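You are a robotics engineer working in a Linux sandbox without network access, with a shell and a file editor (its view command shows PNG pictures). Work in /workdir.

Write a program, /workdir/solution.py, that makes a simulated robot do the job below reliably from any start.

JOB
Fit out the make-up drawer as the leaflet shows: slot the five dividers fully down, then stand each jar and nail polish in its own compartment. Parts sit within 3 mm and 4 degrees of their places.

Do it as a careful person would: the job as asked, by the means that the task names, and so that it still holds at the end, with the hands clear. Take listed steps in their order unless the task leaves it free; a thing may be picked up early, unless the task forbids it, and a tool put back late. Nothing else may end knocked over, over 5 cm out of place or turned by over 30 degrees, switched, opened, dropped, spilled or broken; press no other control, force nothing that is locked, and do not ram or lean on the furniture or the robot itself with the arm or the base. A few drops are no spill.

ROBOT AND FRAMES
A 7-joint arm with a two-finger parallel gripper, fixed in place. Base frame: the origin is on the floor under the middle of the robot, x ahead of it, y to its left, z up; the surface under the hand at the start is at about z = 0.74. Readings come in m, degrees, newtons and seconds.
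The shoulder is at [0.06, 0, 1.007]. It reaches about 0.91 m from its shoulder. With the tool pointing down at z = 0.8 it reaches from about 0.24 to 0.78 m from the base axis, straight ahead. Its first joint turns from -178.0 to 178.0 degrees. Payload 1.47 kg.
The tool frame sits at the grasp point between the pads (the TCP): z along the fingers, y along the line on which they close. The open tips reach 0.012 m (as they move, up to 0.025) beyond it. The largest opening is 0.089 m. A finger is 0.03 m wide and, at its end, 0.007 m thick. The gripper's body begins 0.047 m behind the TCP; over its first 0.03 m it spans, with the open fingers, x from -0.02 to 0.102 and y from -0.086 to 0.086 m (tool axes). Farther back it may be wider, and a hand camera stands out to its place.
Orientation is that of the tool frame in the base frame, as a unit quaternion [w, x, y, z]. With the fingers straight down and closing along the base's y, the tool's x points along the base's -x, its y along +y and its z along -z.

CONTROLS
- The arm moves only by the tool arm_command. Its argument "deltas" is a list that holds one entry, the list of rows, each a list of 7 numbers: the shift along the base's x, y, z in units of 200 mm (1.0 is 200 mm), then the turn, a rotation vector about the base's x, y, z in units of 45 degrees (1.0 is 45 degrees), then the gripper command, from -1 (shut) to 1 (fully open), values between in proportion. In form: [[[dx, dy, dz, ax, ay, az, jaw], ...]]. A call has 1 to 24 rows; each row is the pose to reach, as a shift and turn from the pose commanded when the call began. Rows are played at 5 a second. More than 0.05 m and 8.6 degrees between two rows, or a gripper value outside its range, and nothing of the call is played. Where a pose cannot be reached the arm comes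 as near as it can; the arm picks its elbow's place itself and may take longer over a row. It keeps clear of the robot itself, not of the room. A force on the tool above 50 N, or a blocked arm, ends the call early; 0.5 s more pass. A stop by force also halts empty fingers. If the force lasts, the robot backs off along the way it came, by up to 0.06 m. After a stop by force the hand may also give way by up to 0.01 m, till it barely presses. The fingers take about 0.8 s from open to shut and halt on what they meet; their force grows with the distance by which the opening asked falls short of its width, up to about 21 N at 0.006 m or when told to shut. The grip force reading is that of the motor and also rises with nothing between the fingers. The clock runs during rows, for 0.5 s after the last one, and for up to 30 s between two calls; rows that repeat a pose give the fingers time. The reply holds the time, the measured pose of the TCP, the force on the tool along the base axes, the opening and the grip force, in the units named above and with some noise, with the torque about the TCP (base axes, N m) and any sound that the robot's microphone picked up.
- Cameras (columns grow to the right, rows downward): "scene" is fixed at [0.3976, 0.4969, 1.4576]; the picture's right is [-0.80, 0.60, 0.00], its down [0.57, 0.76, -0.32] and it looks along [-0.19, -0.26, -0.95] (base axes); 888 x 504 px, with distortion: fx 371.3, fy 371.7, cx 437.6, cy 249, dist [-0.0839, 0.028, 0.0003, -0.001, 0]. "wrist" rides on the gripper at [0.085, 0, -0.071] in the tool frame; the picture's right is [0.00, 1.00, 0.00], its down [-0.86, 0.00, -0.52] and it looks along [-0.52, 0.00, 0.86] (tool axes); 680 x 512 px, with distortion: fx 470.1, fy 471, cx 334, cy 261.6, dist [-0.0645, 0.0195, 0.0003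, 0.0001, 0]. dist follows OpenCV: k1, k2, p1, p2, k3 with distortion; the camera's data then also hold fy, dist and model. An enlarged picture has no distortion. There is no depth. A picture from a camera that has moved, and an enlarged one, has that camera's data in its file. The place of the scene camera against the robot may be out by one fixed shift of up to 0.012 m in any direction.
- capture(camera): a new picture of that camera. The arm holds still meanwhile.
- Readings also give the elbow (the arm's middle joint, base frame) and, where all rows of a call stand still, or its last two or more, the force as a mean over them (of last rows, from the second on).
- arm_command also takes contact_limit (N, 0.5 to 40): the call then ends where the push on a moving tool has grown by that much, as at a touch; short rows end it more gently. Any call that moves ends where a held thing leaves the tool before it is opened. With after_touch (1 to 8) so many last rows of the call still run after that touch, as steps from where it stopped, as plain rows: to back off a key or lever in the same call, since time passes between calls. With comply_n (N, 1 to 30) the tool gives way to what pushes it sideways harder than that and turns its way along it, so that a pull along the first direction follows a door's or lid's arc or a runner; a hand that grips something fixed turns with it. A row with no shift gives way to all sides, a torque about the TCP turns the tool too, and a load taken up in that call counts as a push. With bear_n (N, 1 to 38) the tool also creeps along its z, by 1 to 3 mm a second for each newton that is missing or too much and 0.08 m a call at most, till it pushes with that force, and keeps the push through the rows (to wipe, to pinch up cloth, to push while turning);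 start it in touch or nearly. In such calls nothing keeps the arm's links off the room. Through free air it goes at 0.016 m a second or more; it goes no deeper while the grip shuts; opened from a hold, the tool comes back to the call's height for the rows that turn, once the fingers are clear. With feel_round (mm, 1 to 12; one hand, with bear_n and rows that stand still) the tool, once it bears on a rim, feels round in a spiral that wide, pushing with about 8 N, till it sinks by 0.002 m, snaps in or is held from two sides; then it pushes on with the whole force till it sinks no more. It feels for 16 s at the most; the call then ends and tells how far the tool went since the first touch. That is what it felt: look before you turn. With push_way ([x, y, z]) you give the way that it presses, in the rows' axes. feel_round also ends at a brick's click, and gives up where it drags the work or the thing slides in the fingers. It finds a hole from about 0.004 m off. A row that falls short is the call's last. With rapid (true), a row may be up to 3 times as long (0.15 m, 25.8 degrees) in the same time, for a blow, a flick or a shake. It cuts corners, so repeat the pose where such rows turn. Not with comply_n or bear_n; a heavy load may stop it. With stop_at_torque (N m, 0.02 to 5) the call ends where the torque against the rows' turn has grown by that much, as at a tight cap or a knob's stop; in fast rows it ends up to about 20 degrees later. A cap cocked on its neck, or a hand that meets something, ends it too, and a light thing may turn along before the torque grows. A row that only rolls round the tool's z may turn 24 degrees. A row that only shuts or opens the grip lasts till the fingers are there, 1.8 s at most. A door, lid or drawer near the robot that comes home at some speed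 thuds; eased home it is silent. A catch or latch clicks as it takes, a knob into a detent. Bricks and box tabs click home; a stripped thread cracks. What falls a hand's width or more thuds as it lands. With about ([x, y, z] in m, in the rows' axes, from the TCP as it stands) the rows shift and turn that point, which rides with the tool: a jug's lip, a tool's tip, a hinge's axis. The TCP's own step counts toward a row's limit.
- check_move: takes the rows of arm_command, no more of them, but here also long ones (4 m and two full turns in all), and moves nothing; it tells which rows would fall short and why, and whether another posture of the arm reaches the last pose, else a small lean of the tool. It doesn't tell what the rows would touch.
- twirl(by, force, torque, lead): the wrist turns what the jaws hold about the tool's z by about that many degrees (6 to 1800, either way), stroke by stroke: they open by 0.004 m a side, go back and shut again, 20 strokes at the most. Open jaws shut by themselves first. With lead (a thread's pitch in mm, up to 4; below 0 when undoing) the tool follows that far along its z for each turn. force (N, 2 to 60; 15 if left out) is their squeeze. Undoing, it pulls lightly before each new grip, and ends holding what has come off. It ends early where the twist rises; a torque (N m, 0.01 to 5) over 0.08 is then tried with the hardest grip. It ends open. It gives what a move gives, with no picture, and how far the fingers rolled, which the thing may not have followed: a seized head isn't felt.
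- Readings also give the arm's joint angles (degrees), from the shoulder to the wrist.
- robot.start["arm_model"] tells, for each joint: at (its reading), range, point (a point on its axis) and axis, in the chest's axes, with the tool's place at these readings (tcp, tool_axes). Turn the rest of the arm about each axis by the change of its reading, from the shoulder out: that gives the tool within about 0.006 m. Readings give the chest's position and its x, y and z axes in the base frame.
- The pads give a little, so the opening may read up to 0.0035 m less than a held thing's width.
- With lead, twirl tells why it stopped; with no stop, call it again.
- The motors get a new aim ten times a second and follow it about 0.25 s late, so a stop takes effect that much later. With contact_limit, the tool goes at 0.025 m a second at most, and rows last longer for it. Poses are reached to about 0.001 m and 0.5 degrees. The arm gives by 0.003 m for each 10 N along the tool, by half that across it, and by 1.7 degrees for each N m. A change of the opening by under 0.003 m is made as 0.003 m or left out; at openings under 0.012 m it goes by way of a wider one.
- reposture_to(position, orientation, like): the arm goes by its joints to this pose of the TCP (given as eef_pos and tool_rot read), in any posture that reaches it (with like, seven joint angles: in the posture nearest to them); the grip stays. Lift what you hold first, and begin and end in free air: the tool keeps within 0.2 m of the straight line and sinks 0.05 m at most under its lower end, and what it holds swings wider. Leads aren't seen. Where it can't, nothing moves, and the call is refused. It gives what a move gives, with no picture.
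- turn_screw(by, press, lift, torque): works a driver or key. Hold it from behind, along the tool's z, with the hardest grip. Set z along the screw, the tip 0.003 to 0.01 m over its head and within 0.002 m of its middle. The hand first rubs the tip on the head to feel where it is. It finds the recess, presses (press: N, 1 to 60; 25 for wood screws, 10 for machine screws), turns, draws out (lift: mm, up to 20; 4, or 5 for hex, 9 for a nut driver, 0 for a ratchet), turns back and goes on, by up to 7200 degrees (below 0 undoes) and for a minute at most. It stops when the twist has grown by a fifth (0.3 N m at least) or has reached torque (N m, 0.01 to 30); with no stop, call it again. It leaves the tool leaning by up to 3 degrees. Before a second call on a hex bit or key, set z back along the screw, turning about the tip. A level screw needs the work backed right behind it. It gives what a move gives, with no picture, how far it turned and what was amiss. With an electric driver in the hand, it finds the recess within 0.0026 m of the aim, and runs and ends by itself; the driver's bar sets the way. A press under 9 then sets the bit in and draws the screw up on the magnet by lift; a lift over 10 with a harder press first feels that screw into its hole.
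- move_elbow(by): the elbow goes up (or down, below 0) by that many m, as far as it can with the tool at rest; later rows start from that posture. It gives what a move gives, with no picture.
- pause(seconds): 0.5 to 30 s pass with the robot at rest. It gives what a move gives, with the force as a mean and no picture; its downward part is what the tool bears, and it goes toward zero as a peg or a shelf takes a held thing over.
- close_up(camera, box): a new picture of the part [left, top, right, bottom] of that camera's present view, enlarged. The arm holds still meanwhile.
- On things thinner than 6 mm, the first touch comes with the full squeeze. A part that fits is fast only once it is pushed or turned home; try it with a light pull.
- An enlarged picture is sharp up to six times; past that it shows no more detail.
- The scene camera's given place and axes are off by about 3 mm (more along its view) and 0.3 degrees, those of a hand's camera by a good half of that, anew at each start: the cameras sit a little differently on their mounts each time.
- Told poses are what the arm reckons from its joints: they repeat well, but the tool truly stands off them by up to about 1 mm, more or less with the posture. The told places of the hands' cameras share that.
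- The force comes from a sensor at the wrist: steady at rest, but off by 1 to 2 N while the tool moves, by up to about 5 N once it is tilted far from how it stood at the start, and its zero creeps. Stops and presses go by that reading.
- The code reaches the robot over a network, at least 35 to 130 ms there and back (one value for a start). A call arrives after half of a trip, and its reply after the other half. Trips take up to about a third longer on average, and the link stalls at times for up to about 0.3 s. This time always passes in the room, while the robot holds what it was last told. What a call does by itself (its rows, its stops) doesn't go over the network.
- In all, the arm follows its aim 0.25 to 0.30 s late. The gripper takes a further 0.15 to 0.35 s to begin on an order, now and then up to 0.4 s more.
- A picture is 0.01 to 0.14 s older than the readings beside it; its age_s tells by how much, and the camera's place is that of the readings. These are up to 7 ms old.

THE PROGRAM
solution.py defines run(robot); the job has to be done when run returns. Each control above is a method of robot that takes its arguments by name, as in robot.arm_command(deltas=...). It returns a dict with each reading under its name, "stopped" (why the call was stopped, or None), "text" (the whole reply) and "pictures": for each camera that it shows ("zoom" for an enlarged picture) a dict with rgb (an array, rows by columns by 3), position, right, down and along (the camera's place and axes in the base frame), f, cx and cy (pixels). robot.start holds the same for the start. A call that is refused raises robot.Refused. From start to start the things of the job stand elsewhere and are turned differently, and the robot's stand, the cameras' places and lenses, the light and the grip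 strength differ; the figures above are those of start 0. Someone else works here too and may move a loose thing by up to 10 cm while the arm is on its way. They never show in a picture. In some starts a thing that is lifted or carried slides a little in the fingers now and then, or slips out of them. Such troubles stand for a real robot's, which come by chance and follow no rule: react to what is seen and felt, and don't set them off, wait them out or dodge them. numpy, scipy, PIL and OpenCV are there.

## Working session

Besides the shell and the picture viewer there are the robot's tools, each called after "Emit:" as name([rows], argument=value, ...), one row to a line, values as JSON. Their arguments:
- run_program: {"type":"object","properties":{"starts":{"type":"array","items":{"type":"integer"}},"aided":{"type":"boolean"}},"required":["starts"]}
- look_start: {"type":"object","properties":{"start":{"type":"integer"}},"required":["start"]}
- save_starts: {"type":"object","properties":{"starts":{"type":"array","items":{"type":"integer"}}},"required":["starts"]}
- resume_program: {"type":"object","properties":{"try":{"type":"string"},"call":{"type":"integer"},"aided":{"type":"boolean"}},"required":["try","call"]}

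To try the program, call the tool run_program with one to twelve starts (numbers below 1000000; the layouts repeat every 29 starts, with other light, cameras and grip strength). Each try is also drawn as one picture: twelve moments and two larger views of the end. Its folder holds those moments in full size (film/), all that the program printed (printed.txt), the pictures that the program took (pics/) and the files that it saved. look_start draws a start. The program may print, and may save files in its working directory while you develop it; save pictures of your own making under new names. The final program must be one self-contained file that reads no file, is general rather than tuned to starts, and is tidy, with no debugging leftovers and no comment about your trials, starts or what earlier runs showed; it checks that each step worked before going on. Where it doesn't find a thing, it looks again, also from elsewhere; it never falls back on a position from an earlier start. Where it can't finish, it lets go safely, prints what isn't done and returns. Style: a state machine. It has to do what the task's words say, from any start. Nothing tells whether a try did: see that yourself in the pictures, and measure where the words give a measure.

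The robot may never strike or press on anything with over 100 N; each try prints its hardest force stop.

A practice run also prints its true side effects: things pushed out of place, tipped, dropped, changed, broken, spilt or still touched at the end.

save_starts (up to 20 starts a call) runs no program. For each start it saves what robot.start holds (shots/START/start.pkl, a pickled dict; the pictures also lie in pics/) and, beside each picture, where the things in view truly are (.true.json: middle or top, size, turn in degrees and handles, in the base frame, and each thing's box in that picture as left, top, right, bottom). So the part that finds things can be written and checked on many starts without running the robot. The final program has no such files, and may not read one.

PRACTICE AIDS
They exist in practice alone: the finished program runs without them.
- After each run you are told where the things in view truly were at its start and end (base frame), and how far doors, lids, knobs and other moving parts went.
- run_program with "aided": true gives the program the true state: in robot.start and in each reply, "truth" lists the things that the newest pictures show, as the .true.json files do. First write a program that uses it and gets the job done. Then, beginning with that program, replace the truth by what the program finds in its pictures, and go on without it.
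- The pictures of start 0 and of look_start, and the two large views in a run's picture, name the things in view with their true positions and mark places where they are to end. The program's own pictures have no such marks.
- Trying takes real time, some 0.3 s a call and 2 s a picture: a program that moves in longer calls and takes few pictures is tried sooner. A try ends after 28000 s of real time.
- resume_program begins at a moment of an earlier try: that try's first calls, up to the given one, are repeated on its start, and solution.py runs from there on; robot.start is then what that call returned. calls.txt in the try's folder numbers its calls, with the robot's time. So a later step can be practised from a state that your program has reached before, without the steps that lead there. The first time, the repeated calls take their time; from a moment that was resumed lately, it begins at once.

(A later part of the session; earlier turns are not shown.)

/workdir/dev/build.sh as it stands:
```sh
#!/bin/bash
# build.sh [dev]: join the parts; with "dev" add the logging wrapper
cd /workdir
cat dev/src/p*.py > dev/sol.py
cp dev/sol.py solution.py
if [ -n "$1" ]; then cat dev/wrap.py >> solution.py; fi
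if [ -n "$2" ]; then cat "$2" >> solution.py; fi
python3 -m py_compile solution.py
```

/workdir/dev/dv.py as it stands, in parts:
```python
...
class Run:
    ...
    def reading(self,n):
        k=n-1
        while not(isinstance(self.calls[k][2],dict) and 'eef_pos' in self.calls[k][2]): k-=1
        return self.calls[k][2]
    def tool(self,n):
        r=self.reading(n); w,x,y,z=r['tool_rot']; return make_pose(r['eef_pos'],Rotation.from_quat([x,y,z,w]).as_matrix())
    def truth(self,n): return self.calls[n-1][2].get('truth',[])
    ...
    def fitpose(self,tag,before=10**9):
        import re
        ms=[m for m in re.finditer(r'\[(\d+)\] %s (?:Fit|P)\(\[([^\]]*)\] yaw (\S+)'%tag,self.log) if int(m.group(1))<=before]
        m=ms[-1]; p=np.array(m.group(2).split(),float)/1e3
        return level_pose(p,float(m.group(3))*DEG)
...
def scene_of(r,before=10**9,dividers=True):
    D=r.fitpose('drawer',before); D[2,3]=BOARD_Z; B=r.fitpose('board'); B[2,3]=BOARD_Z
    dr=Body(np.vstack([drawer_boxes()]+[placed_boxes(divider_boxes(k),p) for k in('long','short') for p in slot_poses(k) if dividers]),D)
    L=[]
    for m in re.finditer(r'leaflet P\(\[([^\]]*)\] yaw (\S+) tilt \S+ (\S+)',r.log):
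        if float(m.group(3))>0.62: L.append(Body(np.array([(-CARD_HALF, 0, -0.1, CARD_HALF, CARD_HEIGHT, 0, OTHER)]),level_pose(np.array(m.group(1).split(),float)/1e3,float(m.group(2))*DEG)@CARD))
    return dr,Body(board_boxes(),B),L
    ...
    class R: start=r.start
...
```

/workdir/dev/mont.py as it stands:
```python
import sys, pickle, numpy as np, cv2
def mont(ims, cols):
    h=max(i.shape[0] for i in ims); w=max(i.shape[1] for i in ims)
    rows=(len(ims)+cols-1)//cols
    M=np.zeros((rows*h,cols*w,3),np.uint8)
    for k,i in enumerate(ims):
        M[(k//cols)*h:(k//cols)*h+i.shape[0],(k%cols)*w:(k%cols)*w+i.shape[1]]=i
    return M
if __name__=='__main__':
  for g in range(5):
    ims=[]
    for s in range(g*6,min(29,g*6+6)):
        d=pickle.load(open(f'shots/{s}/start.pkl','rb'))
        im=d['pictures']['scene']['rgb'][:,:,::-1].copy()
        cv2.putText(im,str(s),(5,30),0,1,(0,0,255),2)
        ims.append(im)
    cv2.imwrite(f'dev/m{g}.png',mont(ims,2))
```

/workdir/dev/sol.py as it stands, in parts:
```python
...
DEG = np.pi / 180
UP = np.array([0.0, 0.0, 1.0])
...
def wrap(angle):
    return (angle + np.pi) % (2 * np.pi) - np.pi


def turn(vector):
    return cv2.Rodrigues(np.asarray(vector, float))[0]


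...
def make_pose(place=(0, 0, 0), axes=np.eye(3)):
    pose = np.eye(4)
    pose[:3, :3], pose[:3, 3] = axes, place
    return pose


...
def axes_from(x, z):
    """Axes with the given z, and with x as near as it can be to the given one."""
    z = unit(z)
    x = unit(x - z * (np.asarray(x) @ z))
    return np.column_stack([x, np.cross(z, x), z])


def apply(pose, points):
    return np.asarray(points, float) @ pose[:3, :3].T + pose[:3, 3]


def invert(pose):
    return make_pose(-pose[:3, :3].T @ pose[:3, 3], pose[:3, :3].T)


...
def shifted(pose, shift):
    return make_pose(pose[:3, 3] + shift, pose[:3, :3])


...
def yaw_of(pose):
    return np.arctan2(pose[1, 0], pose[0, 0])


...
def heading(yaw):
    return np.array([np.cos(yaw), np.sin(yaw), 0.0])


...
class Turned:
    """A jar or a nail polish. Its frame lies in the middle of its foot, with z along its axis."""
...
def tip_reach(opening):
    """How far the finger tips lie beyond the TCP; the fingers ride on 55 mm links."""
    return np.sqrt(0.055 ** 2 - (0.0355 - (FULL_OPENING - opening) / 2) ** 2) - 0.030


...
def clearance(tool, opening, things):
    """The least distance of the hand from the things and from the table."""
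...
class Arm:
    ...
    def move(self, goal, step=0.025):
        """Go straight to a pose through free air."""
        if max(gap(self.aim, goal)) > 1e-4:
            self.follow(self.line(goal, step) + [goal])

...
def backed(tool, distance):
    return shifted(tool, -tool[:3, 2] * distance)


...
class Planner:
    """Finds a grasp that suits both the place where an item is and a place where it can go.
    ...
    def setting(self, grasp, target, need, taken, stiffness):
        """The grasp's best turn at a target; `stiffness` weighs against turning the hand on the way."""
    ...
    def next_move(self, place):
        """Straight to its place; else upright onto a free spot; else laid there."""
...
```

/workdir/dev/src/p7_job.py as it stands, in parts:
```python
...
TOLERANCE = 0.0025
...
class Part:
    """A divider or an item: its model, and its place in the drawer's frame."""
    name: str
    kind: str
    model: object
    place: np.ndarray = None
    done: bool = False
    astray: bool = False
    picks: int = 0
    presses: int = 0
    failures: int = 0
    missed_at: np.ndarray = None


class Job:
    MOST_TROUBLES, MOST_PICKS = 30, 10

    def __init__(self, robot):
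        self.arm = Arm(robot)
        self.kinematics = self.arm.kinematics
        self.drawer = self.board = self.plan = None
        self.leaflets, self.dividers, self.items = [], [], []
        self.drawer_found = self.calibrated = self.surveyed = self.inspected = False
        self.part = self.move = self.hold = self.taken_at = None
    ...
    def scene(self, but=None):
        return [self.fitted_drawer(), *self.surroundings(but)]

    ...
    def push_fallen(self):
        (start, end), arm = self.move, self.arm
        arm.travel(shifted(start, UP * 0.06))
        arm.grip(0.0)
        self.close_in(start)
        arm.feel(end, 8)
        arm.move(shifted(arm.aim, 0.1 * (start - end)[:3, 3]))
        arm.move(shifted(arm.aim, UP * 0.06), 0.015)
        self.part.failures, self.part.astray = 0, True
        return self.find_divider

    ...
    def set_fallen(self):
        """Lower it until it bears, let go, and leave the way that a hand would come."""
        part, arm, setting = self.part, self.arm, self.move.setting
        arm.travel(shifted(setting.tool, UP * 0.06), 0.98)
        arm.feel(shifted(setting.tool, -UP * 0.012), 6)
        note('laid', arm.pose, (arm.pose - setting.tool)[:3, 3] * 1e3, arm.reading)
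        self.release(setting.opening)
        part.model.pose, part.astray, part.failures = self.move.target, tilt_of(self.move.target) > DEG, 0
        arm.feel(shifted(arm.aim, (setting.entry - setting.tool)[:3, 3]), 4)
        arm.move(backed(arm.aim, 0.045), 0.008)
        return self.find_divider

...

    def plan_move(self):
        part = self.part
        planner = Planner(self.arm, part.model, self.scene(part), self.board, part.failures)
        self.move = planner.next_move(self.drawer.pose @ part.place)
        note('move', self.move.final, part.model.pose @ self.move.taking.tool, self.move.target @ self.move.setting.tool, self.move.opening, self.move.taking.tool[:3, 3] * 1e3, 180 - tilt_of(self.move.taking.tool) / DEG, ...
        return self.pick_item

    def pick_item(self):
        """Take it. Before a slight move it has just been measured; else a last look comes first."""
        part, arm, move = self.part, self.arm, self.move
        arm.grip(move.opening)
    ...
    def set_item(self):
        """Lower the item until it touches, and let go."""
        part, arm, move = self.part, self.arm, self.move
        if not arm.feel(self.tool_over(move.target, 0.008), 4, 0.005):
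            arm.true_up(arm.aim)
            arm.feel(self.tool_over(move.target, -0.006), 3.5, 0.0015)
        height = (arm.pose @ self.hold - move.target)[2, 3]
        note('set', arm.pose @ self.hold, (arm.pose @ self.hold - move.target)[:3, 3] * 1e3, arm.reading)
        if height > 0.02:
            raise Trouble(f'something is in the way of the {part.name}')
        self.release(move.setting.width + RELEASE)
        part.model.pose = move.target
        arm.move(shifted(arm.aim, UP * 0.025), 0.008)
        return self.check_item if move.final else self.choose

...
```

```bash
cd /workdir; python3 - <<'E'
p='dev/src/p7_job.py'; s=open(p).read()
s=s.replace("""        self.part.failures, self.part.astray = 0, True
        return self.find_divider""","""        self.part.failures, self.part.astray = 0, True
        return self.choose""")
s=s.replace("""        arm.move(backed(arm.aim, 0.045), 0.008)
        return self.find_divider""","""        arm.move(backed(arm.aim, 0.045), 0.008)
        return self.choose""")
s=s.replace("MOST_TROUBLES, MOST_PICKS = 30, 10","MOST_TROUBLES, MOST_PICKS = 30, 12")
open(p,'w').write(s)
E
dev/build.sh; cat dev/ev.py | head -40; cat > dev/e6.py <<'E'
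import sys; sys.path.insert(0,'dev')
from dv import *
np.set_printoptions(suppress=True,precision=1,linewidth=170)
for d in sys.argv[1:]:
    r=Run(d); mv=None; rows=[]
    for l in r.log.split('\n'):
        m=re.match(r'\[(\d+)\] move True P\(\[([^\]]*)\] yaw (\S+) tilt (\S+)\) P\(\[([^\]]*)\] yaw (\S+) tilt (\S+)\) (\S+) \[([^\]]*)\] (\S+) (\w+)',l)
        if m: mv=m
        m=re.match(r'\[(\d+)\] gripped R.* w(\S+) ',l)
        if m: w=m.group(2)
        m=re.match(r'\[(\d+)\] placed (\w+) (\w+).*\) \[([^\]]*)\]',l)
        if m and mv:
            D=r.fitpose('drawer',int(m.group(1))); e=np.array(m.group(4).split(),float)[:2]*1e3
            y=float(mv.group(6))*DEG-yaw_of(D); R=turn(UP*y)[:2,:2]; g=np.array(mv.group(9).split(),float)
            print(d[5:],m.group(1),m.group(2),'slight' if mv.group(11)=='True' else 'first ','off %.1f z %.0f pitch %s open %s w %s'%(np.hypot(*g[:2]),g[2],mv.group(10),mv.group(8),w),'toolyaw %.0f'%(wrap(y)/DEG),'err drawer',e,'tool',e@R)
            mv=None
E
python3 dev/e6.py runs/016_*| grep -E "pink|yellow|blue|slight"
```

```text
import sys; sys.path.insert(0,'/workdir/dev')
from dv import *
from collections import Counter
for d in sorted(glob.glob('runs/%s_*'%sys.argv[1])):
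    r=Run(d); T=truths(r); s=d[5:]+' '
    if 'make-up drawer' in T:
        t=T['make-up drawer']; D=r.fitpose('drawer'); yaw=yaw_of(D)
        c=np.array(t['centre'])+0.0125*heading(yaw+np.pi/2); D=level_pose((c[0],c[1],BOARD_Z),yaw)
        for c,k in ITEMS:
            t=T.get(c+' '+k)
            if t:
                p=apply(invert(D),t['centre']); e=min((p[:2]-q for q in np.array(COMPARTMENTS)),key=np.linalg.norm)
                s+='%s(%.1f,%.1f) '%(c[0:2],*e*1e3) if np.linalg.norm(e)<.02 else c[:2]+'-- '
    s+=' snags '+','.join(m.group(2) for m in re.finditer(r'seated (\S+) (\d+)',r.log))+' stops '+','.join('%.1f'%float(m.group(1)) for m in re.finditer(r'seated (\S+) (\d+)',r.log))
    s+=' picks %d cpu %s'%(r.log.count('gripped'),re.search(r'cpu (\S+)',r.log).group(1))
    print(s)
    for k,v in Counter(re.findall(r'TROUBLE (.*)',r.log)+re.findall(r'\] (REFUSED.*|TEXT.*|pressed.*|LOST)',r.log)).items(): print('      ',v,k[:150])
016_start177 360 pink first  off 11.0 z 66 pitch 0 open 0.071 w 48.0 toolyaw 135 err drawer [-1.8  0.3] tool [1.5 1.1]
016_start177 379 pink slight off 11.0 z 69 pitch 0 open 0.054 w 48.0 toolyaw 135 err drawer [-1.6 -1.1] tool [0.4 1.9]
016_start177 398 pink slight off 11.0 z 66 pitch 0 open 0.054 w 48.0 toolyaw 135 err drawer [-1.6 -1.6] tool [0.  2.3]
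016_start177 417 pink slight off 11.0 z 66 pitch 0 open 0.054 w 48.0 toolyaw 135 err drawer [-2.  -0.8] tool [0.8 2. ]
016_start177 477 yellow first  off 11.0 z 66 pitch 0 open 0.071 w 48.0 toolyaw 45 err drawer [1.2 0.1] tool [ 0.9 -0.8]
016_start177 507 blue first  off 7.5 z 66 pitch 0 open 0.071 w 48.9 toolyaw 120 err drawer [-1.4 -0.6] tool [0.2 1.5]
016_start183 393 yellow first  off 11.0 z 66 pitch 0 open 0.071 w 48.6 toolyaw 45 err drawer [0.4 1. ] tool [1.  0.4]
016_start183 448 blue first  off 0.0 z 66 pitch 0 open 0.071 w 48.6 toolyaw 105 err drawer [-0.5 -0. ] tool [0.1 0.5]
016_start183 638 pink first  off 7.5 z 69 pitch 0 open 0.071 w 48.6 toolyaw 135 err drawer [-0.8  0.7] tool [1.1 0.1]
016_start186 381 pink first  off 11.0 z 66 pitch 0 open 0.071 w 48.0 toolyaw 135 err drawer [ 0.6 -0.3] tool [-0.6 -0.2]
016_start186 503 blue first  off 7.5 z 66 pitch 0 open 0.071 w 48.6 toolyaw 120 err drawer [ 1.2 -1. ] tool [-1.5 -0.5]
016_start186 660 yellow first  off 11.0 z 66 pitch 0 open 0.071 w 48.6 toolyaw 45 err drawer [1.  0.3] tool [ 0.9 -0.5]
016_start194 387 pink first  off 11.0 z 66 pitch 0 open 0.071 w 48.8 toolyaw 135 err drawer [-0.8  0.4] tool [0.8 0.3]
016_start194 441 yellow first  off 11.0 z 66 pitch 0 open 0.071 w 48.8 toolyaw 45 err drawer [-0.4  0.1] tool [-0.2  0.4]
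016_start194 471 blue first  off 7.5 z 66 pitch 0 open 0.071 w 48.3 toolyaw 120 err drawer [-2.   1.5] tool [2.3 1. ]
016_start194 490 blue slight off 7.5 z 66 pitch 0 open 0.061 w 48.3 toolyaw 120 err drawer [-1.3 -0.6] tool [0.1 1.4]
016_start197 383 pink first  off 11.0 z 66 pitch 0 open 0.071 w 48.8 toolyaw 135 err drawer [-2.   0.1] tool [1.5 1.3]
016_start197 406 pink slight off 11.0 z 69 pitch 0 open 0.054 w 48.8 toolyaw 135 err drawer [ 0.  -1.3] tool [-0.9  0.9]
016_start197 440 yellow first  off 11.0 z 66 pitch 0 open 0.071 w 48.4 toolyaw 45 err drawer [-0.8  0.6] tool [-0.1  1. ]
016_start197 471 blue first  off 7.5 z 66 pitch 0 open 0.071 w 48.8 toolyaw 120 err drawer [-1.5 -0.4] tool [0.4 1.5]
016_start197 558 purple slight off 0.0 z 62 pitch 0 open 0.0382 w 17.2 toolyaw 90 err drawer [-0.6  1.1] tool [1.1 0.6]
016_start202 362 pink first  off 11.0 z 66 pitch 0 open 0.071 w 48.8 toolyaw 135 err drawer [-1.4 -1.4] tool [-0.  2.]
016_start202 381 pink slight off 11.0 z 66 pitch 0 open 0.054 w 48.8 toolyaw 135 err drawer [-0.6 -0.8] tool [-0.1  1. ]
016_start202 463 blue first  off 7.5 z 66 pitch 0 open 0.071 w 48.3 toolyaw 120 err drawer [-0.7 -1. ] tool [-0.5  1.1]
016_start202 657 yellow first  off 11.0 z 66 pitch 0 open 0.071 w 48.1 toolyaw 45 err drawer [-0.9 -0.7] tool [-1.1  0.1]
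```

```bash
cd /workdir; python3 - <<'E'
p='dev/src/p7_job.py'; s=open(p).read()
s=s.replace("""    missed_at: np.ndarray = None
""","""    missed_at: np.ndarray = None
    aimed_at: np.ndarray = None
""")
s=s.replace('''    def plan_move(self):
        part = self.part
        planner = Planner(self.arm, part.model, self.scene(part), self.board, part.failures)
        self.move = planner.next_move(self.drawer.pose @ part.place)
''','''    def plan_move(self):
        """The jaws centre what they grip, so a slight move aims off by what the last one missed across them."""
        part = self.part
        planner = Planner(self.arm, part.model, self.scene(part), self.board, part.failures)
        move = self.move = planner.next_move(self.drawer.pose @ part.place)
        if move.slight and part.aimed_at is not None:
            across = (move.target @ move.setting.tool)[:3, 1]
            miss = across @ (part.model.pose - self.drawer.pose @ part.aimed_at)[:3, 3]
            move.target = shifted(move.target, -across * np.clip(miss, -TOLERANCE, TOLERANCE))
''')
s=s.replace("""        part.model.pose = move.target
        arm.move(shifted(arm.aim, UP * 0.025), 0.008)""","""        part.model.pose = move.target
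        part.aimed_at = invert(self.drawer.pose) @ move.target if move.final else None
        arm.move(shifted(arm.aim, UP * 0.025), 0.008)""")
open(p,'w').write(s)
E
dev/build.sh; grep -n "met something" -B7 runs/016_start183/log.txt | sed -E 's/ sig \[[^]]*\]//; s/ +/ /g' | cut -c1-200
```

```text
256-[319] == find_item pink jar
257-[329] locate pink jar Fit([652.2 335.1 762.6] yaw 140.58 tilt 86.60 sup 0.87 n 104)
258-[329] == plan_move pink jar
259-[329] move False P([677.8 309.7 777.5] yaw 145.99 tilt 151.9) P([491.6 274. 787. ] yaw 74.77 tilt 156.0) 0.071 [12.9949 3.482 36.8841] 66 False
260-[329] == pick_item pink jar
261-[336] hover Fit([653.3 335.7 764.5] yaw -41.34 tilt 90.01 sup 0.90 n 54)
262-[336] refined P([652.9 335.2 764.4] yaw -43.33 tilt 90.0)
263:[340] TROUBLE pick_item the fingers met something
--
265-[341] == find_item pink jar
266-[351] locate pink jar Fit([652.2 336.1 764.3] yaw -40.35 tilt 92.43 sup 0.83 n 100)
267-[351] == plan_move pink jar
268-[351] move False P([679.2 309.2 777.5] yaw 146.78 tilt 151.9) P([509.4 291.6 787. ] yaw 75.40 tilt 156.0) 0.071 [12.9949 3.482 36.8841] 66 False
269-[351] == pick_item pink jar
270-[358] hover Fit([653.2 336. 764.5] yaw -38.33 tilt 90.00 sup 0.68 n 41)
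271-[358] refined P([653. 335.7 764.5] yaw -41.91 tilt 90.0)
272:[362] TROUBLE pick_item the fingers met something
```

```bash
cd /workdir; cat > /tmp/a.py <<'E'
import sys; sys.path.insert(0,'dev')
from dv import *
np.set_printoptions(suppress=True,precision=1,linewidth=170)
r=Run('runs/016_start183'); dr,board,L=scene_of(r)
for n in (338,339,360,361):
    x=r.reading(n); T=r.tool(n); w=x['gripper_width']
    J=Turned('pink','jar',make_pose((0.6529,0.3352,0.7644),axes_from(UP,heading(-43.3*DEG))))
    print(n,x['eef_pos'],x['force'],x['torque'],w,(x['stopped'] or '')[:20],'room',[round(clearance(T,w,[t])*1e3,1) for t in [J,dr,board,*L]],'tips',[apply(T,(0,s*w/2,tip_reach(w)))*1e3 for s in (1,-1)])
print([ (t['name'],t['centre']) for t in r.truth(336)])
print(re.findall(r'\[3[67]\d\] move.*',r.log))
ims=[cv2.imread(r.files[k]) for k in sorted(r.files) if 325<=k<=336]
cv2.imwrite('dev/m0.png',cv2.resize(mont(ims,3),None,fx=.55,fy=.55,interpolation=cv2.INTER_AREA))
E
python3 /tmp/a.py
```

```text
338 [0.6831, 0.2964, 0.8047] [-0.3, 1.5, 4.6] [-0.14, 0.27, 0.03] 0.0711  room [np.float64(12.3), np.float64(31.7), np.float64(31.7), np.float64(31.7), np.float64(31.7)] tips [array([702.4, 330.6, 797.8]), array([657.9, 278.2, 779.7])]
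339 [0.6831, 0.298, 0.8031] [1.1, 0.6, 1.3] [-0.05, 0.12, 0.05] 0.0707 stopped in row 3: th room [np.float64(10.7), np.float64(30.0), np.float64(30.0), np.float64(30.0), np.float64(30.0)] tips [array([702.3, 332.1, 796.2]), array([658.1, 280. , 777.9])]
360 [0.6838, 0.2956, 0.804] [0.7, 0.7, 1.2] [-0.04, 0.08, 0.04] 0.0707  room [np.float64(12.2), np.float64(31.0), np.float64(31.0), np.float64(31.0), np.float64(31.0)] tips [array([702.8, 329.8, 797.1]), array([659. , 277.5, 778.8])]
361 [0.6793, 0.3085, 0.7793] [0.8, 0.3, 1.3] [-0.08, 0.12, 0.06] 0.0707 stopped in row 9: th room [np.float64(6.3), np.float64(6.3), np.float64(6.3), np.float64(6.3), np.float64(6.3)] tips [array([698.3, 342.7, 772.3]), array([654.5, 290.3, 754.2])]
[('make-up drawer', [0.29, 0.503, 0.788]), ('long divider', [0.276, 0.489, 0.775]), ('long divider', [0.321, 0.534, 0.775]), ('short divider', [0.252, 0.557, 0.775]), ('short divider', [0.298, 0.511, 0.775]), ('short divider', [0.344, 0.465, 0.775]), ('pink jar', [0.675, 0.318, 0.764]), ('blue jar', [0.376, 0.126, 0.774]), ('yellow jar', [0.474, 0.199, 0.777]), ('red nail polish', [0.421, 0.317, 0.779]), ('purple nail polish', [0.561, 0.41, 0.779]), ('teal nail polish', [0.461, 0.362, 0.779]), ('folded teal t-shirt', [0.666, 0.125, 0.771]), ('folded teal t-shirt', [0.669, 0.134, 0.75]), ('chest leaflet', [0.876, 0.437, 0.873])]
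['[369] move True P([463.6 193.3 814.7] yaw 30.00 tilt 180.0) P([400.2 487.2 820.7] yaw 0.00 tilt 180.0) 0.071 [-9.5263 -5.5    65.7264] 0 False']
```

View /workdir/dev/m0.png

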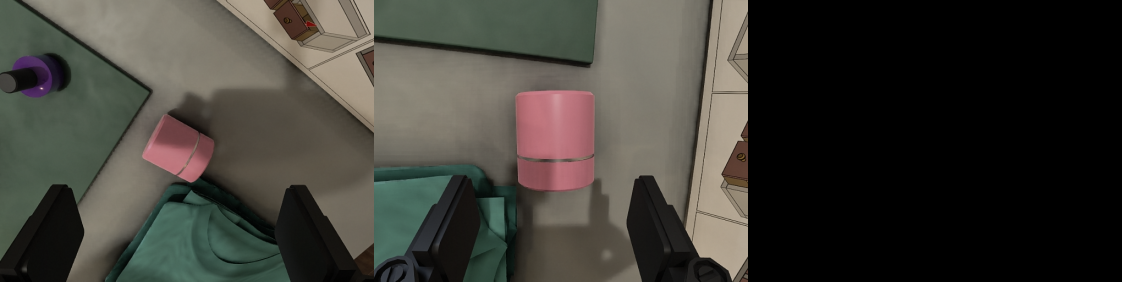

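```bash
cd /workdir; dev/build.sh dev
```

```text
(no output)
```

Emit:
run_program(starts=[291,292,294,296,297,298,300,301,303,304,305,306], aided=true)

```text
start 291: the program ran to its end; ended at 783 s after 557 calls; force stops 0; side effects: none; picture: runs/021_start291/film.png
truly, at the start (base frame, m): make-up drawer middle [0.286, 0.518, 0.788], turned -46.0 degrees; long divider middle [0.053, 0.744, 0.769], turned 44.0 degrees; long divider middle [0.077, 0.72, 0.769], turned 44.0 degrees; short divider middle [0.1, 0.696, 0.769], turned 44.0 degrees; short divider middle [0.124, 0.671, 0.769], turned 44.0 degrees; short divider middle [0.148, 0.647, 0.769], turned 44.0 degrees; pink jar middle [0.602, 0.424, 0.777], turned 3.0 degrees; blue jar middle [0.395, 0.139, 0.777], turned -164.0 degrees; yellow jar middle [0.277, 0.279, 0.777], turned -171.0 degrees; red nail polish middle [0.546, 0.473, 0.779], turned 121.0 degrees; purple nail polish middle [0.448, 0.379, 0.779], turned 117.0 degrees; teal nail polish middle [0.368, 0.248, 0.779], turned -113.0 degrees; green work board middle [0.279, 0.511, 0.751], turned -46.0 degrees
truly, at the end (base frame, m): make-up drawer middle [0.286, 0.518, 0.788], turned -46.0 degrees; long divider middle [0.272, 0.504, 0.775], turned 134.0 degrees; long divider middle [0.318, 0.549, 0.775], turned 134.0 degrees; short divider middle [0.25, 0.573, 0.775], turned 44.0 degrees; short divider middle [0.295, 0.526, 0.775], turned 44.0 degrees; short divider middle [0.341, 0.48, 0.775], turned 44.0 degrees; pink jar middle [0.273, 0.641, 0.783], turned 48.0 degrees; blue jar middle [0.319, 0.593, 0.783], turned -119.0 degrees; yellow jar middle [0.408, 0.501, 0.783], turned 144.0 degrees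; red nail polish middle [0.183, 0.553, 0.785], turned 120.0 degrees; purple nail polish middle [0.318, 0.503, 0.785], turned 117.0 degrees; teal nail polish middle [0.316, 0.412, 0.785], turned -113.0 degrees; green work board middle [0.279, 0.511, 0.751], turned -46.0 degrees
The drawer is fitted out.

start 292: the program ran to its end; ended at 883 s after 583 calls; force stops 0; side effects: none; picture: runs/021_start292/film.png
truly, at the start (base frame, m): make-up drawer middle [0.292, 0.442, 0.788], turned -45.0 degrees; long divider middle [0.056, 0.665, 0.769], turned 45.0 degrees; long divider middle [0.08, 0.641, 0.769], turned 45.0 degrees; short divider middle [0.104, 0.617, 0.769], turned 45.0 degrees; short divider middle [0.128, 0.593, 0.769], turned 45.0 degrees; short divider middle [0.151, 0.569, 0.769], turned 45.0 degrees; pink jar middle [0.604, 0.308, 0.777], turned 31.0 degrees; blue jar middle [0.381, 0.091, 0.777], turned -50.0 degrees; yellow jar middle [0.481, 0.252, 0.777], turned -135.0 degrees; red nail polish middle [0.472, 0.355, 0.779], turned 62.0 degrees; purple nail polish middle [0.521, 0.441, 0.779], turned -144.0 degrees; teal nail polish middle [0.364, 0.178, 0.779], turned -140.0 degrees
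truly, at the end (base frame, m): make-up drawer middle [0.292, 0.442, 0.788], turned -45.0 degrees; long divider middle [0.278, 0.428, 0.775], turned 135.0 degrees; long divider middle [0.323, 0.473, 0.775], turned 135.0 degrees; short divider middle [0.254, 0.497, 0.775], turned 45.0 degrees; short divider middle [0.3, 0.451, 0.775], turned 45.0 degrees; short divider middle [0.346, 0.404, 0.775], turned 45.0 degrees; pink jar middle [0.277, 0.564, 0.783], turned 95.0 degrees; blue jar middle [0.323, 0.518, 0.783], turned 16.0 degrees; yellow jar middle [0.414, 0.426, 0.783], turned -165.0 degrees; red nail polish middle [0.186, 0.474, 0.785], turned 101.0 degrees; purple nail polish middle [0.322, 0.428, 0.785], turned -144.0 degrees; teal nail polish middle [0.325, 0.338, 0.785], turned -125.0 degrees; green work board middle [0.285, 0.435, 0.751], turned -45.0 degrees; drawer leaflet middle [0.515, 0.671, 0.873], turned -40.0 degrees
The drawer is fitted out.

start 294: the program ran to its end; ended at 790 s after 560 calls; force stops 0; side effects: none; picture: runs/021_start294/film.png
truly, at the start (base frame, m): make-up drawer middle [0.344, 0.436, 0.788], turned -43.0 degrees; long divider middle [0.101, 0.652, 0.769], turned 47.0 degrees; long divider middle [0.125, 0.629, 0.769], turned 47.0 degrees; short divider middle [0.15, 0.606, 0.769], turned 47.0 degrees; short divider middle [0.175, 0.582, 0.769], turned 47.0 degrees; short divider middle [0.199, 0.559, 0.769], turned 47.0 degrees; pink jar middle [0.67, 0.28, 0.777], turned -130.0 degrees; blue jar middle [0.448, 0.097, 0.777], turned 127.0 degrees; yellow jar middle [0.531, 0.204, 0.777], turned 62.0 degrees; red nail polish middle [0.482, 0.258, 0.779], turned 75.0 degrees; purple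 nail polish middle [0.534, 0.478, 0.779], turned 131.0 degrees; teal nail polish middle [0.565, 0.351, 0.779], turned -11.0 degrees; green work board middle [0.337, 0.429, 0.751], turned -43.0 degrees; folded teal t-shirt middle [0.737, 0.054, 0.771], turned -44.0 degrees; folded teal t-shirt middle [0.74, 0.064, 0.75], turned -46.0 degrees
truly, at the end (base frame, m): make-up drawer middle [0.344, 0.436, 0.788], turned -43.0 degrees; long divider middle [0.33, 0.422, 0.775], turned 137.0 degrees; long divider middle [0.374, 0.469, 0.775], turned 137.0 degrees; short divider middle [0.305, 0.49, 0.775], turned 47.0 degrees; short divider middle [0.353, 0.446, 0.775], turned 47.0 degrees; short divider middle [0.399, 0.4, 0.775], turned 47.0 degrees; pink jar middle [0.325, 0.558, 0.783], turned -74.0 degrees; blue jar middle [0.372, 0.513, 0.783], turned -171.0 degrees; yellow jar middle [0.466, 0.425, 0.783], turned 34.0 degrees; red nail polish middle [0.238, 0.465, 0.785], turned 92.0 degrees; purple nail polish middle [0.376, 0.424, 0.785], turned 133.0 degrees; teal nail polish middle [0.379, 0.331, 0.785], turned 7.0 degrees; green work board middle [0.337, 0.429, 0.751], turned -43.0 degrees; drawer leaflet middle [0.538, 0.699, 0.873], turned -48.0 degrees
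The drawer is fitted out.

start 296: the program ran to its end; ended at 805 s after 588 calls; force stops 0; side effects: none; picture: runs/021_start296/film.png
truly, at the start (base frame, m): make-up drawer middle [0.346, 0.443, 0.788], turned -45.0 degrees; long divider middle [0.108, 0.664, 0.769], turned 45.0 degrees; long divider middle [0.132, 0.64, 0.769], turned 45.0 degrees; short divider middle [0.156, 0.616, 0.769], turned 45.0 degrees; short divider middle [0.181, 0.592, 0.769], turned 45.0 degrees; short divider middle [0.205, 0.568, 0.769], turned 45.0 degrees; pink jar middle [0.655, 0.284, 0.777], turned -140.0 degrees; blue jar middle [0.453, 0.136, 0.777], turned 55.0 degrees; yellow jar middle [0.226, 0.319, 0.777], turned -111.0 degrees; red nail polish middle [0.449, 0.262, 0.779], turned 10.0 degrees; purple nail polish middle [0.623, 0.374, 0.779], turned -153.0 degrees; teal nail polish middle [0.555, 0.359, 0.779], turned 42.0 degrees; folded teal t-shirt middle [0.737, 0.054, 0.771], turned -44.0 degrees; folded teal t-shirt middle [0.74, 0.064, 0.75], turned -46.0 degrees; green work board middle [0.339, 0.436, 0.751], turned -45.0 degrees
truly, at the end (base frame, m): make-up drawer middle [0.346, 0.443, 0.788], turned -45.0 degrees; long divider middle [0.333, 0.429, 0.775], turned 135.0 degrees; long divider middle [0.377, 0.475, 0.775], turned 135.0 degrees; short divider middle [0.309, 0.498, 0.775], turned 45.0 degrees; short divider middle [0.355, 0.452, 0.775], turned 46.0 degrees; short divider middle [0.401, 0.406, 0.775], turned 45.0 degrees; pink jar middle [0.33, 0.567, 0.783], turned -79.0 degrees; blue jar middle [0.377, 0.52, 0.783], turned 115.0 degrees; yellow jar middle [0.469, 0.429, 0.783], turned -170.0 degrees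; red nail polish middle [0.241, 0.475, 0.785], turned 27.0 degrees; purple nail polish middle [0.378, 0.429, 0.785], turned -137.0 degrees; teal nail polish middle [0.379, 0.338, 0.785], turned 57.0 degrees; green work board middle [0.339, 0.436, 0.751], turned -45.0 degrees; drawer leaflet middle [0.552, 0.655, 0.873], turned -48.0 degrees
The drawer is fitted out.

start 297: the program ran to its end; ended at 935 s after 648 calls; force stops 0; side effects: none; picture: runs/021_start297/film.png
truly, at the start (base frame, m): make-up drawer middle [0.498, 0.262, 0.788], turned -89.0 degrees; long divider middle [0.485, 0.586, 0.769], turned 1.0 degrees; long divider middle [0.486, 0.552, 0.769], turned 1.0 degrees; short divider middle [0.486, 0.518, 0.769], turned 1.0 degrees; short divider middle [0.486, 0.484, 0.769], turned 1.0 degrees; short divider middle [0.487, 0.45, 0.769], turned 1.0 degrees; pink jar middle [0.622, -0.03, 0.777], turned 158.0 degrees; blue jar middle [0.55, -0.036, 0.777], turned 84.0 degrees; yellow jar middle [0.397, -0.033, 0.777], turned 165.0 degrees; red nail polish middle [0.512, 0.03, 0.779], turned 125.0 degrees; purple nail polish middle [0.603, 0.064, 0.779], turned 136.0 degrees; teal nail polish middle [0.442, 0.068, 0.779], turned -8.0 degrees; green work board middle [0.488, 0.261, 0.751], turned -89.0 degrees
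truly, at the end (base frame, m): make-up drawer middle [0.499, 0.262, 0.788], turned -89.0 degrees; long divider middle [0.479, 0.261, 0.775], turned 90.0 degrees; long divider middle [0.543, 0.262, 0.775], turned 90.0 degrees; short divider middle [0.511, 0.327, 0.775], turned 1.0 degrees; short divider middle [0.511, 0.261, 0.775], turned 1.0 degrees; short divider middle [0.511, 0.197, 0.775], turned 1.0 degrees; pink jar middle [0.573, 0.36, 0.783], turned -157.0 degrees; blue jar middle [0.575, 0.294, 0.783], turned 131.0 degrees; yellow jar middle [0.576, 0.165, 0.783], turned 123.0 degrees; red nail polish middle [0.446, 0.358, 0.785], turned 125.0 degrees; purple nail polish middle [0.511, 0.229, 0.785], turned 137.0 degrees; teal nail polish middle [0.448, 0.164, 0.785], turned -8.0 degrees; green work board middle [0.489, 0.261, 0.751], turned -89.0 degrees; drawer leaflet middle [0.819, 0.312, 0.873], turned -92.0 degrees
The drawer is fitted out.

start 298: the program ran to its end; ended at 1011 s after 712 calls; force stops 0; side effects: none; picture: runs/021_start298/film.png
truly, at the start (base frame, m): make-up drawer middle [0.51, 0.3, 0.788], turned -90.0 degrees; long divider middle [0.5, 0.625, 0.769], turned 0.0 degrees; long divider middle [0.5, 0.591, 0.769], turned 0.0 degrees; short divider middle [0.5, 0.557, 0.769], turned 0.0 degrees; short divider middle [0.5, 0.523, 0.769], turned 0.0 degrees; short divider middle [0.5, 0.489, 0.769], turned 0.0 degrees; pink jar middle [0.675, -0.004, 0.777], turned 124.0 degrees; blue jar middle [0.346, 0.285, 0.777], turned -177.0 degrees; yellow jar middle [0.575, -0.065, 0.773], turned -16.0 degrees; red nail polish middle [0.568, 0.05, 0.779], turned -14.0 degrees; purple nail polish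 middle [0.67, 0.148, 0.779], turned -98.0 degrees; teal nail polish middle [0.483, 0.108, 0.779], turned -37.0 degrees; green work board middle [0.5, 0.3, 0.751], turned -90.0 degrees
truly, at the end (base frame, m): make-up drawer middle [0.51, 0.3, 0.788], turned -90.0 degrees; long divider middle [0.49, 0.3, 0.775], turned 90.0 degrees; long divider middle [0.554, 0.3, 0.775], turned 90.0 degrees; short divider middle [0.522, 0.366, 0.775], turned 0.0 degrees; short divider middle [0.523, 0.3, 0.775], turned 0.0 degrees; short divider middle [0.522, 0.235, 0.775], turned 0.0 degrees; pink jar middle [0.585, 0.397, 0.783], turned 169.0 degrees; blue jar middle [0.585, 0.331, 0.783], turned 169.0 degrees; yellow jar middle [0.586, 0.203, 0.783], turned 29.0 degrees; red nail polish middle [0.459, 0.399, 0.785], turned -14.0 degrees; purple nail polish middle [0.523, 0.269, 0.785], turned -113.0 degrees; teal nail polish middle [0.459, 0.204, 0.785], turned -53.0 degrees; green work board middle [0.5, 0.3, 0.751], turned -90.0 degrees; drawer leaflet middle [0.828, 0.357, 0.873], turned -90.0 degrees
The drawer is fitted out.

start 300: the program ran to its end; ended at 829 s after 569 calls; force stops 0; side effects: none; picture: runs/021_start300/film.png
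truly, at the start (base frame, m): make-up drawer middle [0.234, 0.488, 0.788], turned -42.0 degrees; long divider middle [-0.014, 0.697, 0.769], turned 48.0 degrees; long divider middle [0.011, 0.675, 0.769], turned 48.0 degrees; short divider middle [0.036, 0.652, 0.769], turned 48.0 degrees; short divider middle [0.062, 0.629, 0.769], turned 48.0 degrees; short divider middle [0.087, 0.606, 0.769], turned 48.0 degrees; pink jar middle [0.481, 0.351, 0.777], turned -6.0 degrees; blue jar middle [0.361, 0.192, 0.777], turned 163.0 degrees; yellow jar middle [0.421, 0.241, 0.777], turned -21.0 degrees; red nail polish middle [0.419, 0.405, 0.779], turned 155.0 degrees; purple nail polish middle [0.403, 0.547, 0.779], turned 157.0 degrees; teal nail polish middle [0.365, 0.307, 0.779], turned -103.0 degrees; green work board middle [0.228, 0.48, 0.751], turned -42.0 degrees
truly, at the end (base frame, m): make-up drawer middle [0.234, 0.488, 0.788], turned -42.0 degrees; long divider middle [0.221, 0.473, 0.775], turned 138.0 degrees; long divider middle [0.264, 0.52, 0.775], turned 138.0 degrees; short divider middle [0.194, 0.54, 0.775], turned 48.0 degrees; short divider middle [0.243, 0.496, 0.775], turned 48.0 degrees; short divider middle [0.291, 0.453, 0.775], turned 48.0 degrees; pink jar middle [0.212, 0.609, 0.783], turned 42.0 degrees; blue jar middle [0.261, 0.565, 0.783], turned -149.0 degrees; yellow jar middle [0.359, 0.479, 0.783], turned -49.0 degrees; red nail polish middle [0.127, 0.515, 0.785], turned 158.0 degrees; purple nail polish middle [0.268, 0.474, 0.785], turned 147.0 degrees; teal nail polish middle [0.273, 0.385, 0.785], turned -99.0 degrees; green work board middle [0.228, 0.48, 0.751], turned -42.0 degrees; drawer leaflet middle [0.383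, 0.793, 0.873], turned -40.0 degrees
The drawer is fitted out.

start 301: the program ran to its end; ended at 785 s after 579 calls; force stops 0; side effects: none; picture: runs/021_start301/film.png
truly, at the start (base frame, m): make-up drawer middle [0.234, 0.551, 0.788], turned -44.0 degrees; long divider middle [-0.006, 0.771, 0.769], turned 46.0 degrees; long divider middle [0.019, 0.747, 0.769], turned 46.0 degrees; short divider middle [0.043, 0.723, 0.769], turned 46.0 degrees; short divider middle [0.067, 0.7, 0.769], turned 46.0 degrees; short divider middle [0.092, 0.676, 0.769], turned 46.0 degrees; pink jar middle [0.277, 0.299, 0.777], turned 133.0 degrees; blue jar middle [0.389, 0.217, 0.777], turned -130.0 degrees; yellow jar middle [0.156, 0.385, 0.777], turned 12.0 degrees; red nail polish middle [0.401, 0.363, 0.779], turned 134.0 degrees; purple nail polish middle [0.483, 0.495, 0.779], turned -79.0 degrees; teal nail polish middle [0.437, 0.443, 0.779], turned -51.0 degrees; green work board middle [0.227, 0.544, 0.751], turned -44.0 degrees
truly, at the end (base frame, m): make-up drawer middle [0.234, 0.551, 0.788], turned -44.0 degrees; long divider middle [0.221, 0.537, 0.775], turned 136.0 degrees; long divider middle [0.265, 0.583, 0.775], turned 136.0 degrees; short divider middle [0.196, 0.606, 0.775], turned 46.0 degrees; short divider middle [0.243, 0.56, 0.775], turned 46.0 degrees; short divider middle [0.289, 0.515, 0.775], turned 46.0 degrees; pink jar middle [0.218, 0.673, 0.783], turned 164.0 degrees; blue jar middle [0.265, 0.628, 0.783], turned -85.0 degrees; yellow jar middle [0.359, 0.538, 0.783], turned -63.0 degrees; red nail polish middle [0.129, 0.583, 0.785], turned 134.0 degrees; purple nail polish middle [0.265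, 0.538, 0.785], turned -79.0 degrees; teal nail polish middle [0.269, 0.447, 0.785], turned -52.0 degrees; green work board middle [0.227, 0.544, 0.751], turned -44.0 degrees
The drawer is fitted out.

start 303: the program ran to its end; ended at 738 s after 536 calls; force stops 0; side effects: none; picture: runs/021_start303/film.png
truly, at the start (base frame, m): make-up drawer middle [0.271, 0.46, 0.788], turned -47.0 degrees; long divider middle [0.041, 0.691, 0.769], turned 43.0 degrees; long divider middle [0.065, 0.666, 0.769], turned 43.0 degrees; short divider middle [0.088, 0.641, 0.769], turned 43.0 degrees; short divider middle [0.111, 0.616, 0.769], turned 43.0 degrees; short divider middle [0.134, 0.591, 0.769], turned 43.0 degrees; pink jar middle [0.565, 0.31, 0.777], turned 32.0 degrees; blue jar middle [0.381, 0.103, 0.777], turned 132.0 degrees; yellow jar middle [0.476, 0.192, 0.777], turned -62.0 degrees; red nail polish middle [0.449, 0.329, 0.779], turned 113.0 degrees; purple nail polish middle [0.528, 0.405, 0.779], turned 15.0 degrees; teal nail polish middle [0.4, 0.276, 0.779], turned -35.0 degrees; green work board middle [0.263, 0.453, 0.751], turned -47.0 degrees
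truly, at the end (base frame, m): make-up drawer middle [0.271, 0.46, 0.788], turned -47.0 degrees; long divider middle [0.256, 0.447, 0.775], turned 133.0 degrees; long divider middle [0.303, 0.49, 0.775], turned 133.0 degrees; short divider middle [0.235, 0.516, 0.775], turned 43.0 degrees; short divider middle [0.28, 0.468, 0.775], turned 43.0 degrees; short divider middle [0.324, 0.421, 0.775], turned 43.0 degrees; pink jar middle [0.26, 0.583, 0.783], turned 90.0 degrees; blue jar middle [0.304, 0.536, 0.783], turned -170.0 degrees; yellow jar middle [0.394, 0.441, 0.783], turned -100.0 degrees; red nail polish middle [0.166, 0.496, 0.785], turned 115.0 degrees; purple nail polish middle [0.302, 0.444, 0.785], turned 13.0 degrees; teal nail polish middle [0.3, 0.354, 0.785], turned -37.0 degrees; green work board middle [0.263, 0.453, 0.751], turned -47.0 degrees; drawer leaflet middle [0.45, 0.735, 0.873], turned -38.0 degrees
The drawer is fitted out.

start 304: the program ran to its end; ended at 861 s after 605 calls; force stops 0; side effects: none; picture: runs/021_start304/film.png
truly, at the start (base frame, m): make-up drawer middle [0.263, 0.523, 0.788], turned -45.0 degrees; long divider middle [0.028, 0.748, 0.769], turned 45.0 degrees; long divider middle [0.051, 0.723, 0.769], turned 45.0 degrees; short divider middle [0.075, 0.699, 0.769], turned 45.0 degrees; short divider middle [0.099, 0.675, 0.769], turned 45.0 degrees; short divider middle [0.123, 0.651, 0.769], turned 45.0 degrees; pink jar middle [0.518, 0.405, 0.777], turned -98.0 degrees; blue jar middle [0.419, 0.267, 0.777], turned -73.0 degrees; yellow jar middle [0.304, 0.242, 0.777], turned 135.0 degrees; red nail polish middle [0.429, 0.42, 0.779], turned -128.0 degrees; purple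 nail polish middle [0.46, 0.563, 0.779], turned 150.0 degrees; teal nail polish middle [0.364, 0.341, 0.779], turned -50.0 degrees; green work board middle [0.255, 0.516, 0.751], turned -45.0 degrees
truly, at the end (base frame, m): make-up drawer middle [0.263, 0.523, 0.788], turned -45.0 degrees; long divider middle [0.249, 0.51, 0.775], turned 134.0 degrees; long divider middle [0.294, 0.554, 0.775], turned 135.0 degrees; short divider middle [0.226, 0.578, 0.775], turned 45.0 degrees; short divider middle [0.271, 0.532, 0.775], turned 45.0 degrees; short divider middle [0.317, 0.486, 0.775], turned 45.0 degrees; pink jar middle [0.247, 0.646, 0.783], turned -54.0 degrees; blue jar middle [0.293, 0.601, 0.783], turned -28.0 degrees; yellow jar middle [0.385, 0.507, 0.783], turned 93.0 degrees; red nail polish middle [0.157, 0.557, 0.785], turned -125.0 degrees; purple nail polish middle [0.294, 0.509, 0.785], turned 135.0 degrees; teal nail polish middle [0.294, 0.419, 0.785], turned -52.0 degrees; green work board middle [0.255, 0.516, 0.751], turned -45.0 degrees
The drawer is fitted out.

start 305: the program ran to its end; ended at 895 s after 616 calls; force stops 0; side effects: none; picture: runs/021_start305/film.png
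truly, at the start (base frame, m): make-up drawer middle [0.207, 0.511, 0.788], turned -43.0 degrees; long divider middle [-0.036, 0.727, 0.769], turned 47.0 degrees; long divider middle [-0.011, 0.703, 0.769], turned 47.0 degrees; short divider middle [0.013, 0.68, 0.769], turned 47.0 degrees; short divider middle [0.038, 0.657, 0.769], turned 47.0 degrees; short divider middle [0.063, 0.633, 0.769], turned 47.0 degrees; pink jar middle [0.448, 0.343, 0.777], turned 15.0 degrees; blue jar middle [0.343, 0.124, 0.774], turned -170.0 degrees; yellow jar middle [0.549, 0.379, 0.777], turned -33.0 degrees; red nail polish middle [0.468, 0.458, 0.779], turned 84.0 degrees; purple nail polish middle [0.351, 0.384, 0.779], turned -138.0 degrees; teal nail polish middle [0.348, 0.315, 0.779], turned -43.0 degrees; green work board middle [0.2, 0.504, 0.751], turned -43.0 degrees
truly, at the end (base frame, m): make-up drawer middle [0.207, 0.511, 0.788], turned -43.0 degrees; long divider middle [0.194, 0.497, 0.775], turned 137.0 degrees; long divider middle [0.238, 0.543, 0.775], turned 137.0 degrees; short divider middle [0.168, 0.565, 0.775], turned 46.0 degrees; short divider middle [0.216, 0.52, 0.775], turned 46.0 degrees; short divider middle [0.263, 0.475, 0.775], turned 47.0 degrees; pink jar middle [0.188, 0.633, 0.783], turned 61.0 degrees; blue jar middle [0.236, 0.588, 0.783], turned -63.0 degrees; yellow jar middle [0.331, 0.5, 0.783], turned -77.0 degrees; red nail polish middle [0.102, 0.541, 0.785], turned 65.0 degrees; purple nail polish middle [0.239, 0.498, 0.785], turned -151.0 degrees; teal nail polish middle [0.242, 0.407, 0.785], turned -41.0 degrees; green work board middle [0.2, 0.504, 0.751], turned -43.0 degrees; drawer leaflet middle [0.396, 0.784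, 0.873], turned -52.0 degrees; purple t-shirt middle [-0.126, 0.874, 0.773], its own corners (two of the hem, then the upper outer ends) [[-0.07, 0.85, 0.741], [-0.139, 0.852, 0.741], [-0.193, 0.956, 0.744], [-0.12, 0.92, 0.741]], the middle of its top edge [-0.114, 0.904, 0.802], 18% lying open
The drawer is fitted out.

start 306: the program ran to its end; ended at 896 s after 631 calls; force stops 0; side effects: none; picture: runs/021_start306/film.png
truly, at the start (base frame, m): make-up drawer middle [0.352, 0.37, 0.788], turned -46.0 degrees; long divider middle [0.12, 0.598, 0.769], turned 44.0 degrees; long divider middle [0.144, 0.573, 0.769], turned 44.0 degrees; short divider middle [0.167, 0.549, 0.769], turned 44.0 degrees; short divider middle [0.191, 0.524, 0.769], turned 44.0 degrees; short divider middle [0.214, 0.5, 0.769], turned 44.0 degrees; pink jar middle [0.468, 0.043, 0.777], turned 167.0 degrees; blue jar middle [0.353, 0.119, 0.777], turned 158.0 degrees; yellow jar middle [0.279, 0.207, 0.777], turned -117.0 degrees; red nail polish middle [0.642, 0.289, 0.779], turned -70.0 degrees; purple nail polish middle [0.417, 0.173, 0.779], turned 136.0 degrees; teal nail polish middle [0.51, 0.192, 0.779], turned -51.0 degrees
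truly, at the end (base frame, m): make-up drawer middle [0.353, 0.371, 0.788], turned -46.0 degrees; long divider middle [0.339, 0.357, 0.775], turned 134.0 degrees; long divider middle [0.384, 0.402, 0.775], turned 134.0 degrees; short divider middle [0.316, 0.426, 0.775], turned 44.0 degrees; short divider middle [0.361, 0.379, 0.775], turned 44.0 degrees; short divider middle [0.407, 0.333, 0.775], turned 44.0 degrees; pink jar middle [0.34, 0.495, 0.783], turned -104.0 degrees; blue jar middle [0.385, 0.446, 0.783], turned -143.0 degrees; yellow jar middle [0.474, 0.354, 0.783], turned -163.0 degrees; red nail polish middle [0.249, 0.405, 0.785], turned -56.0 degrees; purple nail polish middle [0.383, 0.355, 0.785], turned -151.0 degrees; teal nail polish middle [0.384, 0.266, 0.785], turned -37.0 degrees; green work board middle [0.345, 0.364, 0.751], turned -46.0 degrees; drawer leaflet middle [0.562, 0.588, 0.873], turned -44.0 degrees
The drawer is fitted out.
```

```bash
cd /workdir; python3 dev/ev.py 021
```

```text
021_start291 pi(0.3,0.5) ye(-0.2,-0.4) bl(1.8,-0.0) te(-0.6,-1.4) pu(0.6,-0.0) re(0.6,1.6)  snags 1,3,0,3,0 stops 0.8,-0.3,0.2,-0.3,-0.5 picks 11 cpu 28.63
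021_start292 pi(0.7,-0.3) ye(0.1,-1.1) bl(0.7,-0.3) te(-0.6,0.8) pu(-1.4,-1.2) re(-0.1,-1.3)  snags 1,1,1,2,0 stops 0.5,-0.2,-0.5,-0.3,-0.2 picks 13 cpu 34.58
021_start294 pi(-0.0,-0.3) ye(-1.2,-0.3) bl(0.0,-0.8) te(0.0,-1.4) pu(-1.0,0.7) re(0.5,-0.6)  snags 1,4,1,0,3 stops -0.3,-0.4,-0.5,-0.3,0.5 picks 11 cpu 26.82
021_start296 pi(-1.0,1.0) ye(-0.1,0.4) bl(0.5,0.6) te(-0.3,-0.6) pu(0.1,0.0) re(0.3,0.0)  snags 0,0,1,1,0 stops -0.3,-0.3,0.7,-0.4,0.5 picks 13 cpu 28.21
021_start297 pi(0.2,-1.1) ye(0.2,0.1) bl(1.2,0.3) te(0.0,-0.9) pu(0.6,-0.8) re(1.0,-1.1)  snags 10,0,0,1,0 stops 2.1,15.2,0.3,-0.6,-0.6 picks 13 cpu 31.94
       1 carry_item stopped in row 4: the held thing left the tool; the commanded pose is now the measured one
       1 pressed [ 0.0167 -0.1833 -0.1833]
       1 pressed [ 0.0167 -0.4833  0.0167]
021_start298 pi(1.1,-0.3) ye(0.1,-0.7) bl(2.1,-0.8) te(-1.9,-0.7) pu(-1.4,0.3) re(-1.9,0.7)  snags 2,1,1,15,2 stops 0.1,7.3,-0.2,0.4,0.1 picks 14 cpu 31.44
       1 pressed [-0.5833 -0.3833 -0.5833]
021_start300 pi(0.3,-0.6) ye(1.6,0.8) bl(1.2,-0.7) te(0.3,0.4) pu(2.2,-0.2) re(-0.2,-0.3)  snags 0,1,0,0,1 stops 0.6,-0.3,-0.1,0.2,0.6 picks 13 cpu 33.63
021_start301 pi(1.1,0.4) ye(1.3,1.7) bl(1.1,0.9) te(0.0,0.7) pu(-1.2,-0.2) re(-0.1,0.9)  snags 2,1,1,1,2 stops 0.3,0.2,-0.0,-0.4,-0.6 picks 12 cpu 27.08
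021_start303 pi(0.2,-0.0) ye(0.4,0.8) bl(-0.5,0.0) te(-0.3,-0.2) pu(0.4,-0.8) re(-0.5,-1.1)  snags 1,0,2,2,0 stops -0.3,-0.2,0.6,-0.1,-0.1 picks 11 cpu 28.88
021_start304 pi(-1.3,-1.0) ye(-0.5,-0.4) bl(-2.0,0.1) te(-1.7,0.1) pu(-0.8,-0.3) re(-1.1,-0.6)  snags 2,1,1,0,1 stops 8.1,0.3,4.9,3.7,0.1 picks 12 cpu 33.97
       1 carry_item stopped in row 12: the held thing left the tool; the commanded pose is now the measured one
       1 find_item the yellow jar is not where it was
       1 pressed [0.4167 0.4167 0.2167]
       1 pressed [0.3167 0.5167 0.2167]
       1 pressed [0.3167 0.1167 0.4167]
021_start305 pi(-0.2,-0.5) ye(0.1,1.3) bl(0.6,-0.2) te(-0.5,-0.4) pu(-0.3,0.1) re(0.7,0.5)  snags 2,0,0,1,1 stops -0.1,-0.1,0.3,-0.5,-0.2 picks 12 cpu 31.55
       1 pick_item the red nail polish has moved
       1 find_item the red nail polish has moved
021_start306 pi(-0.7,0.8) ye(-1.2,-0.8) bl(0.8,-0.9) te(-0.5,0.3) pu(-0.1,-2.1) re(0.8,-0.1)  snags 0,0,5,8,0 stops 6.0,-0.1,-0.4,0.1,0.0 picks 14 cpu 34
       1 pressed [-0.5833 -0.6833 -0.4833]
```

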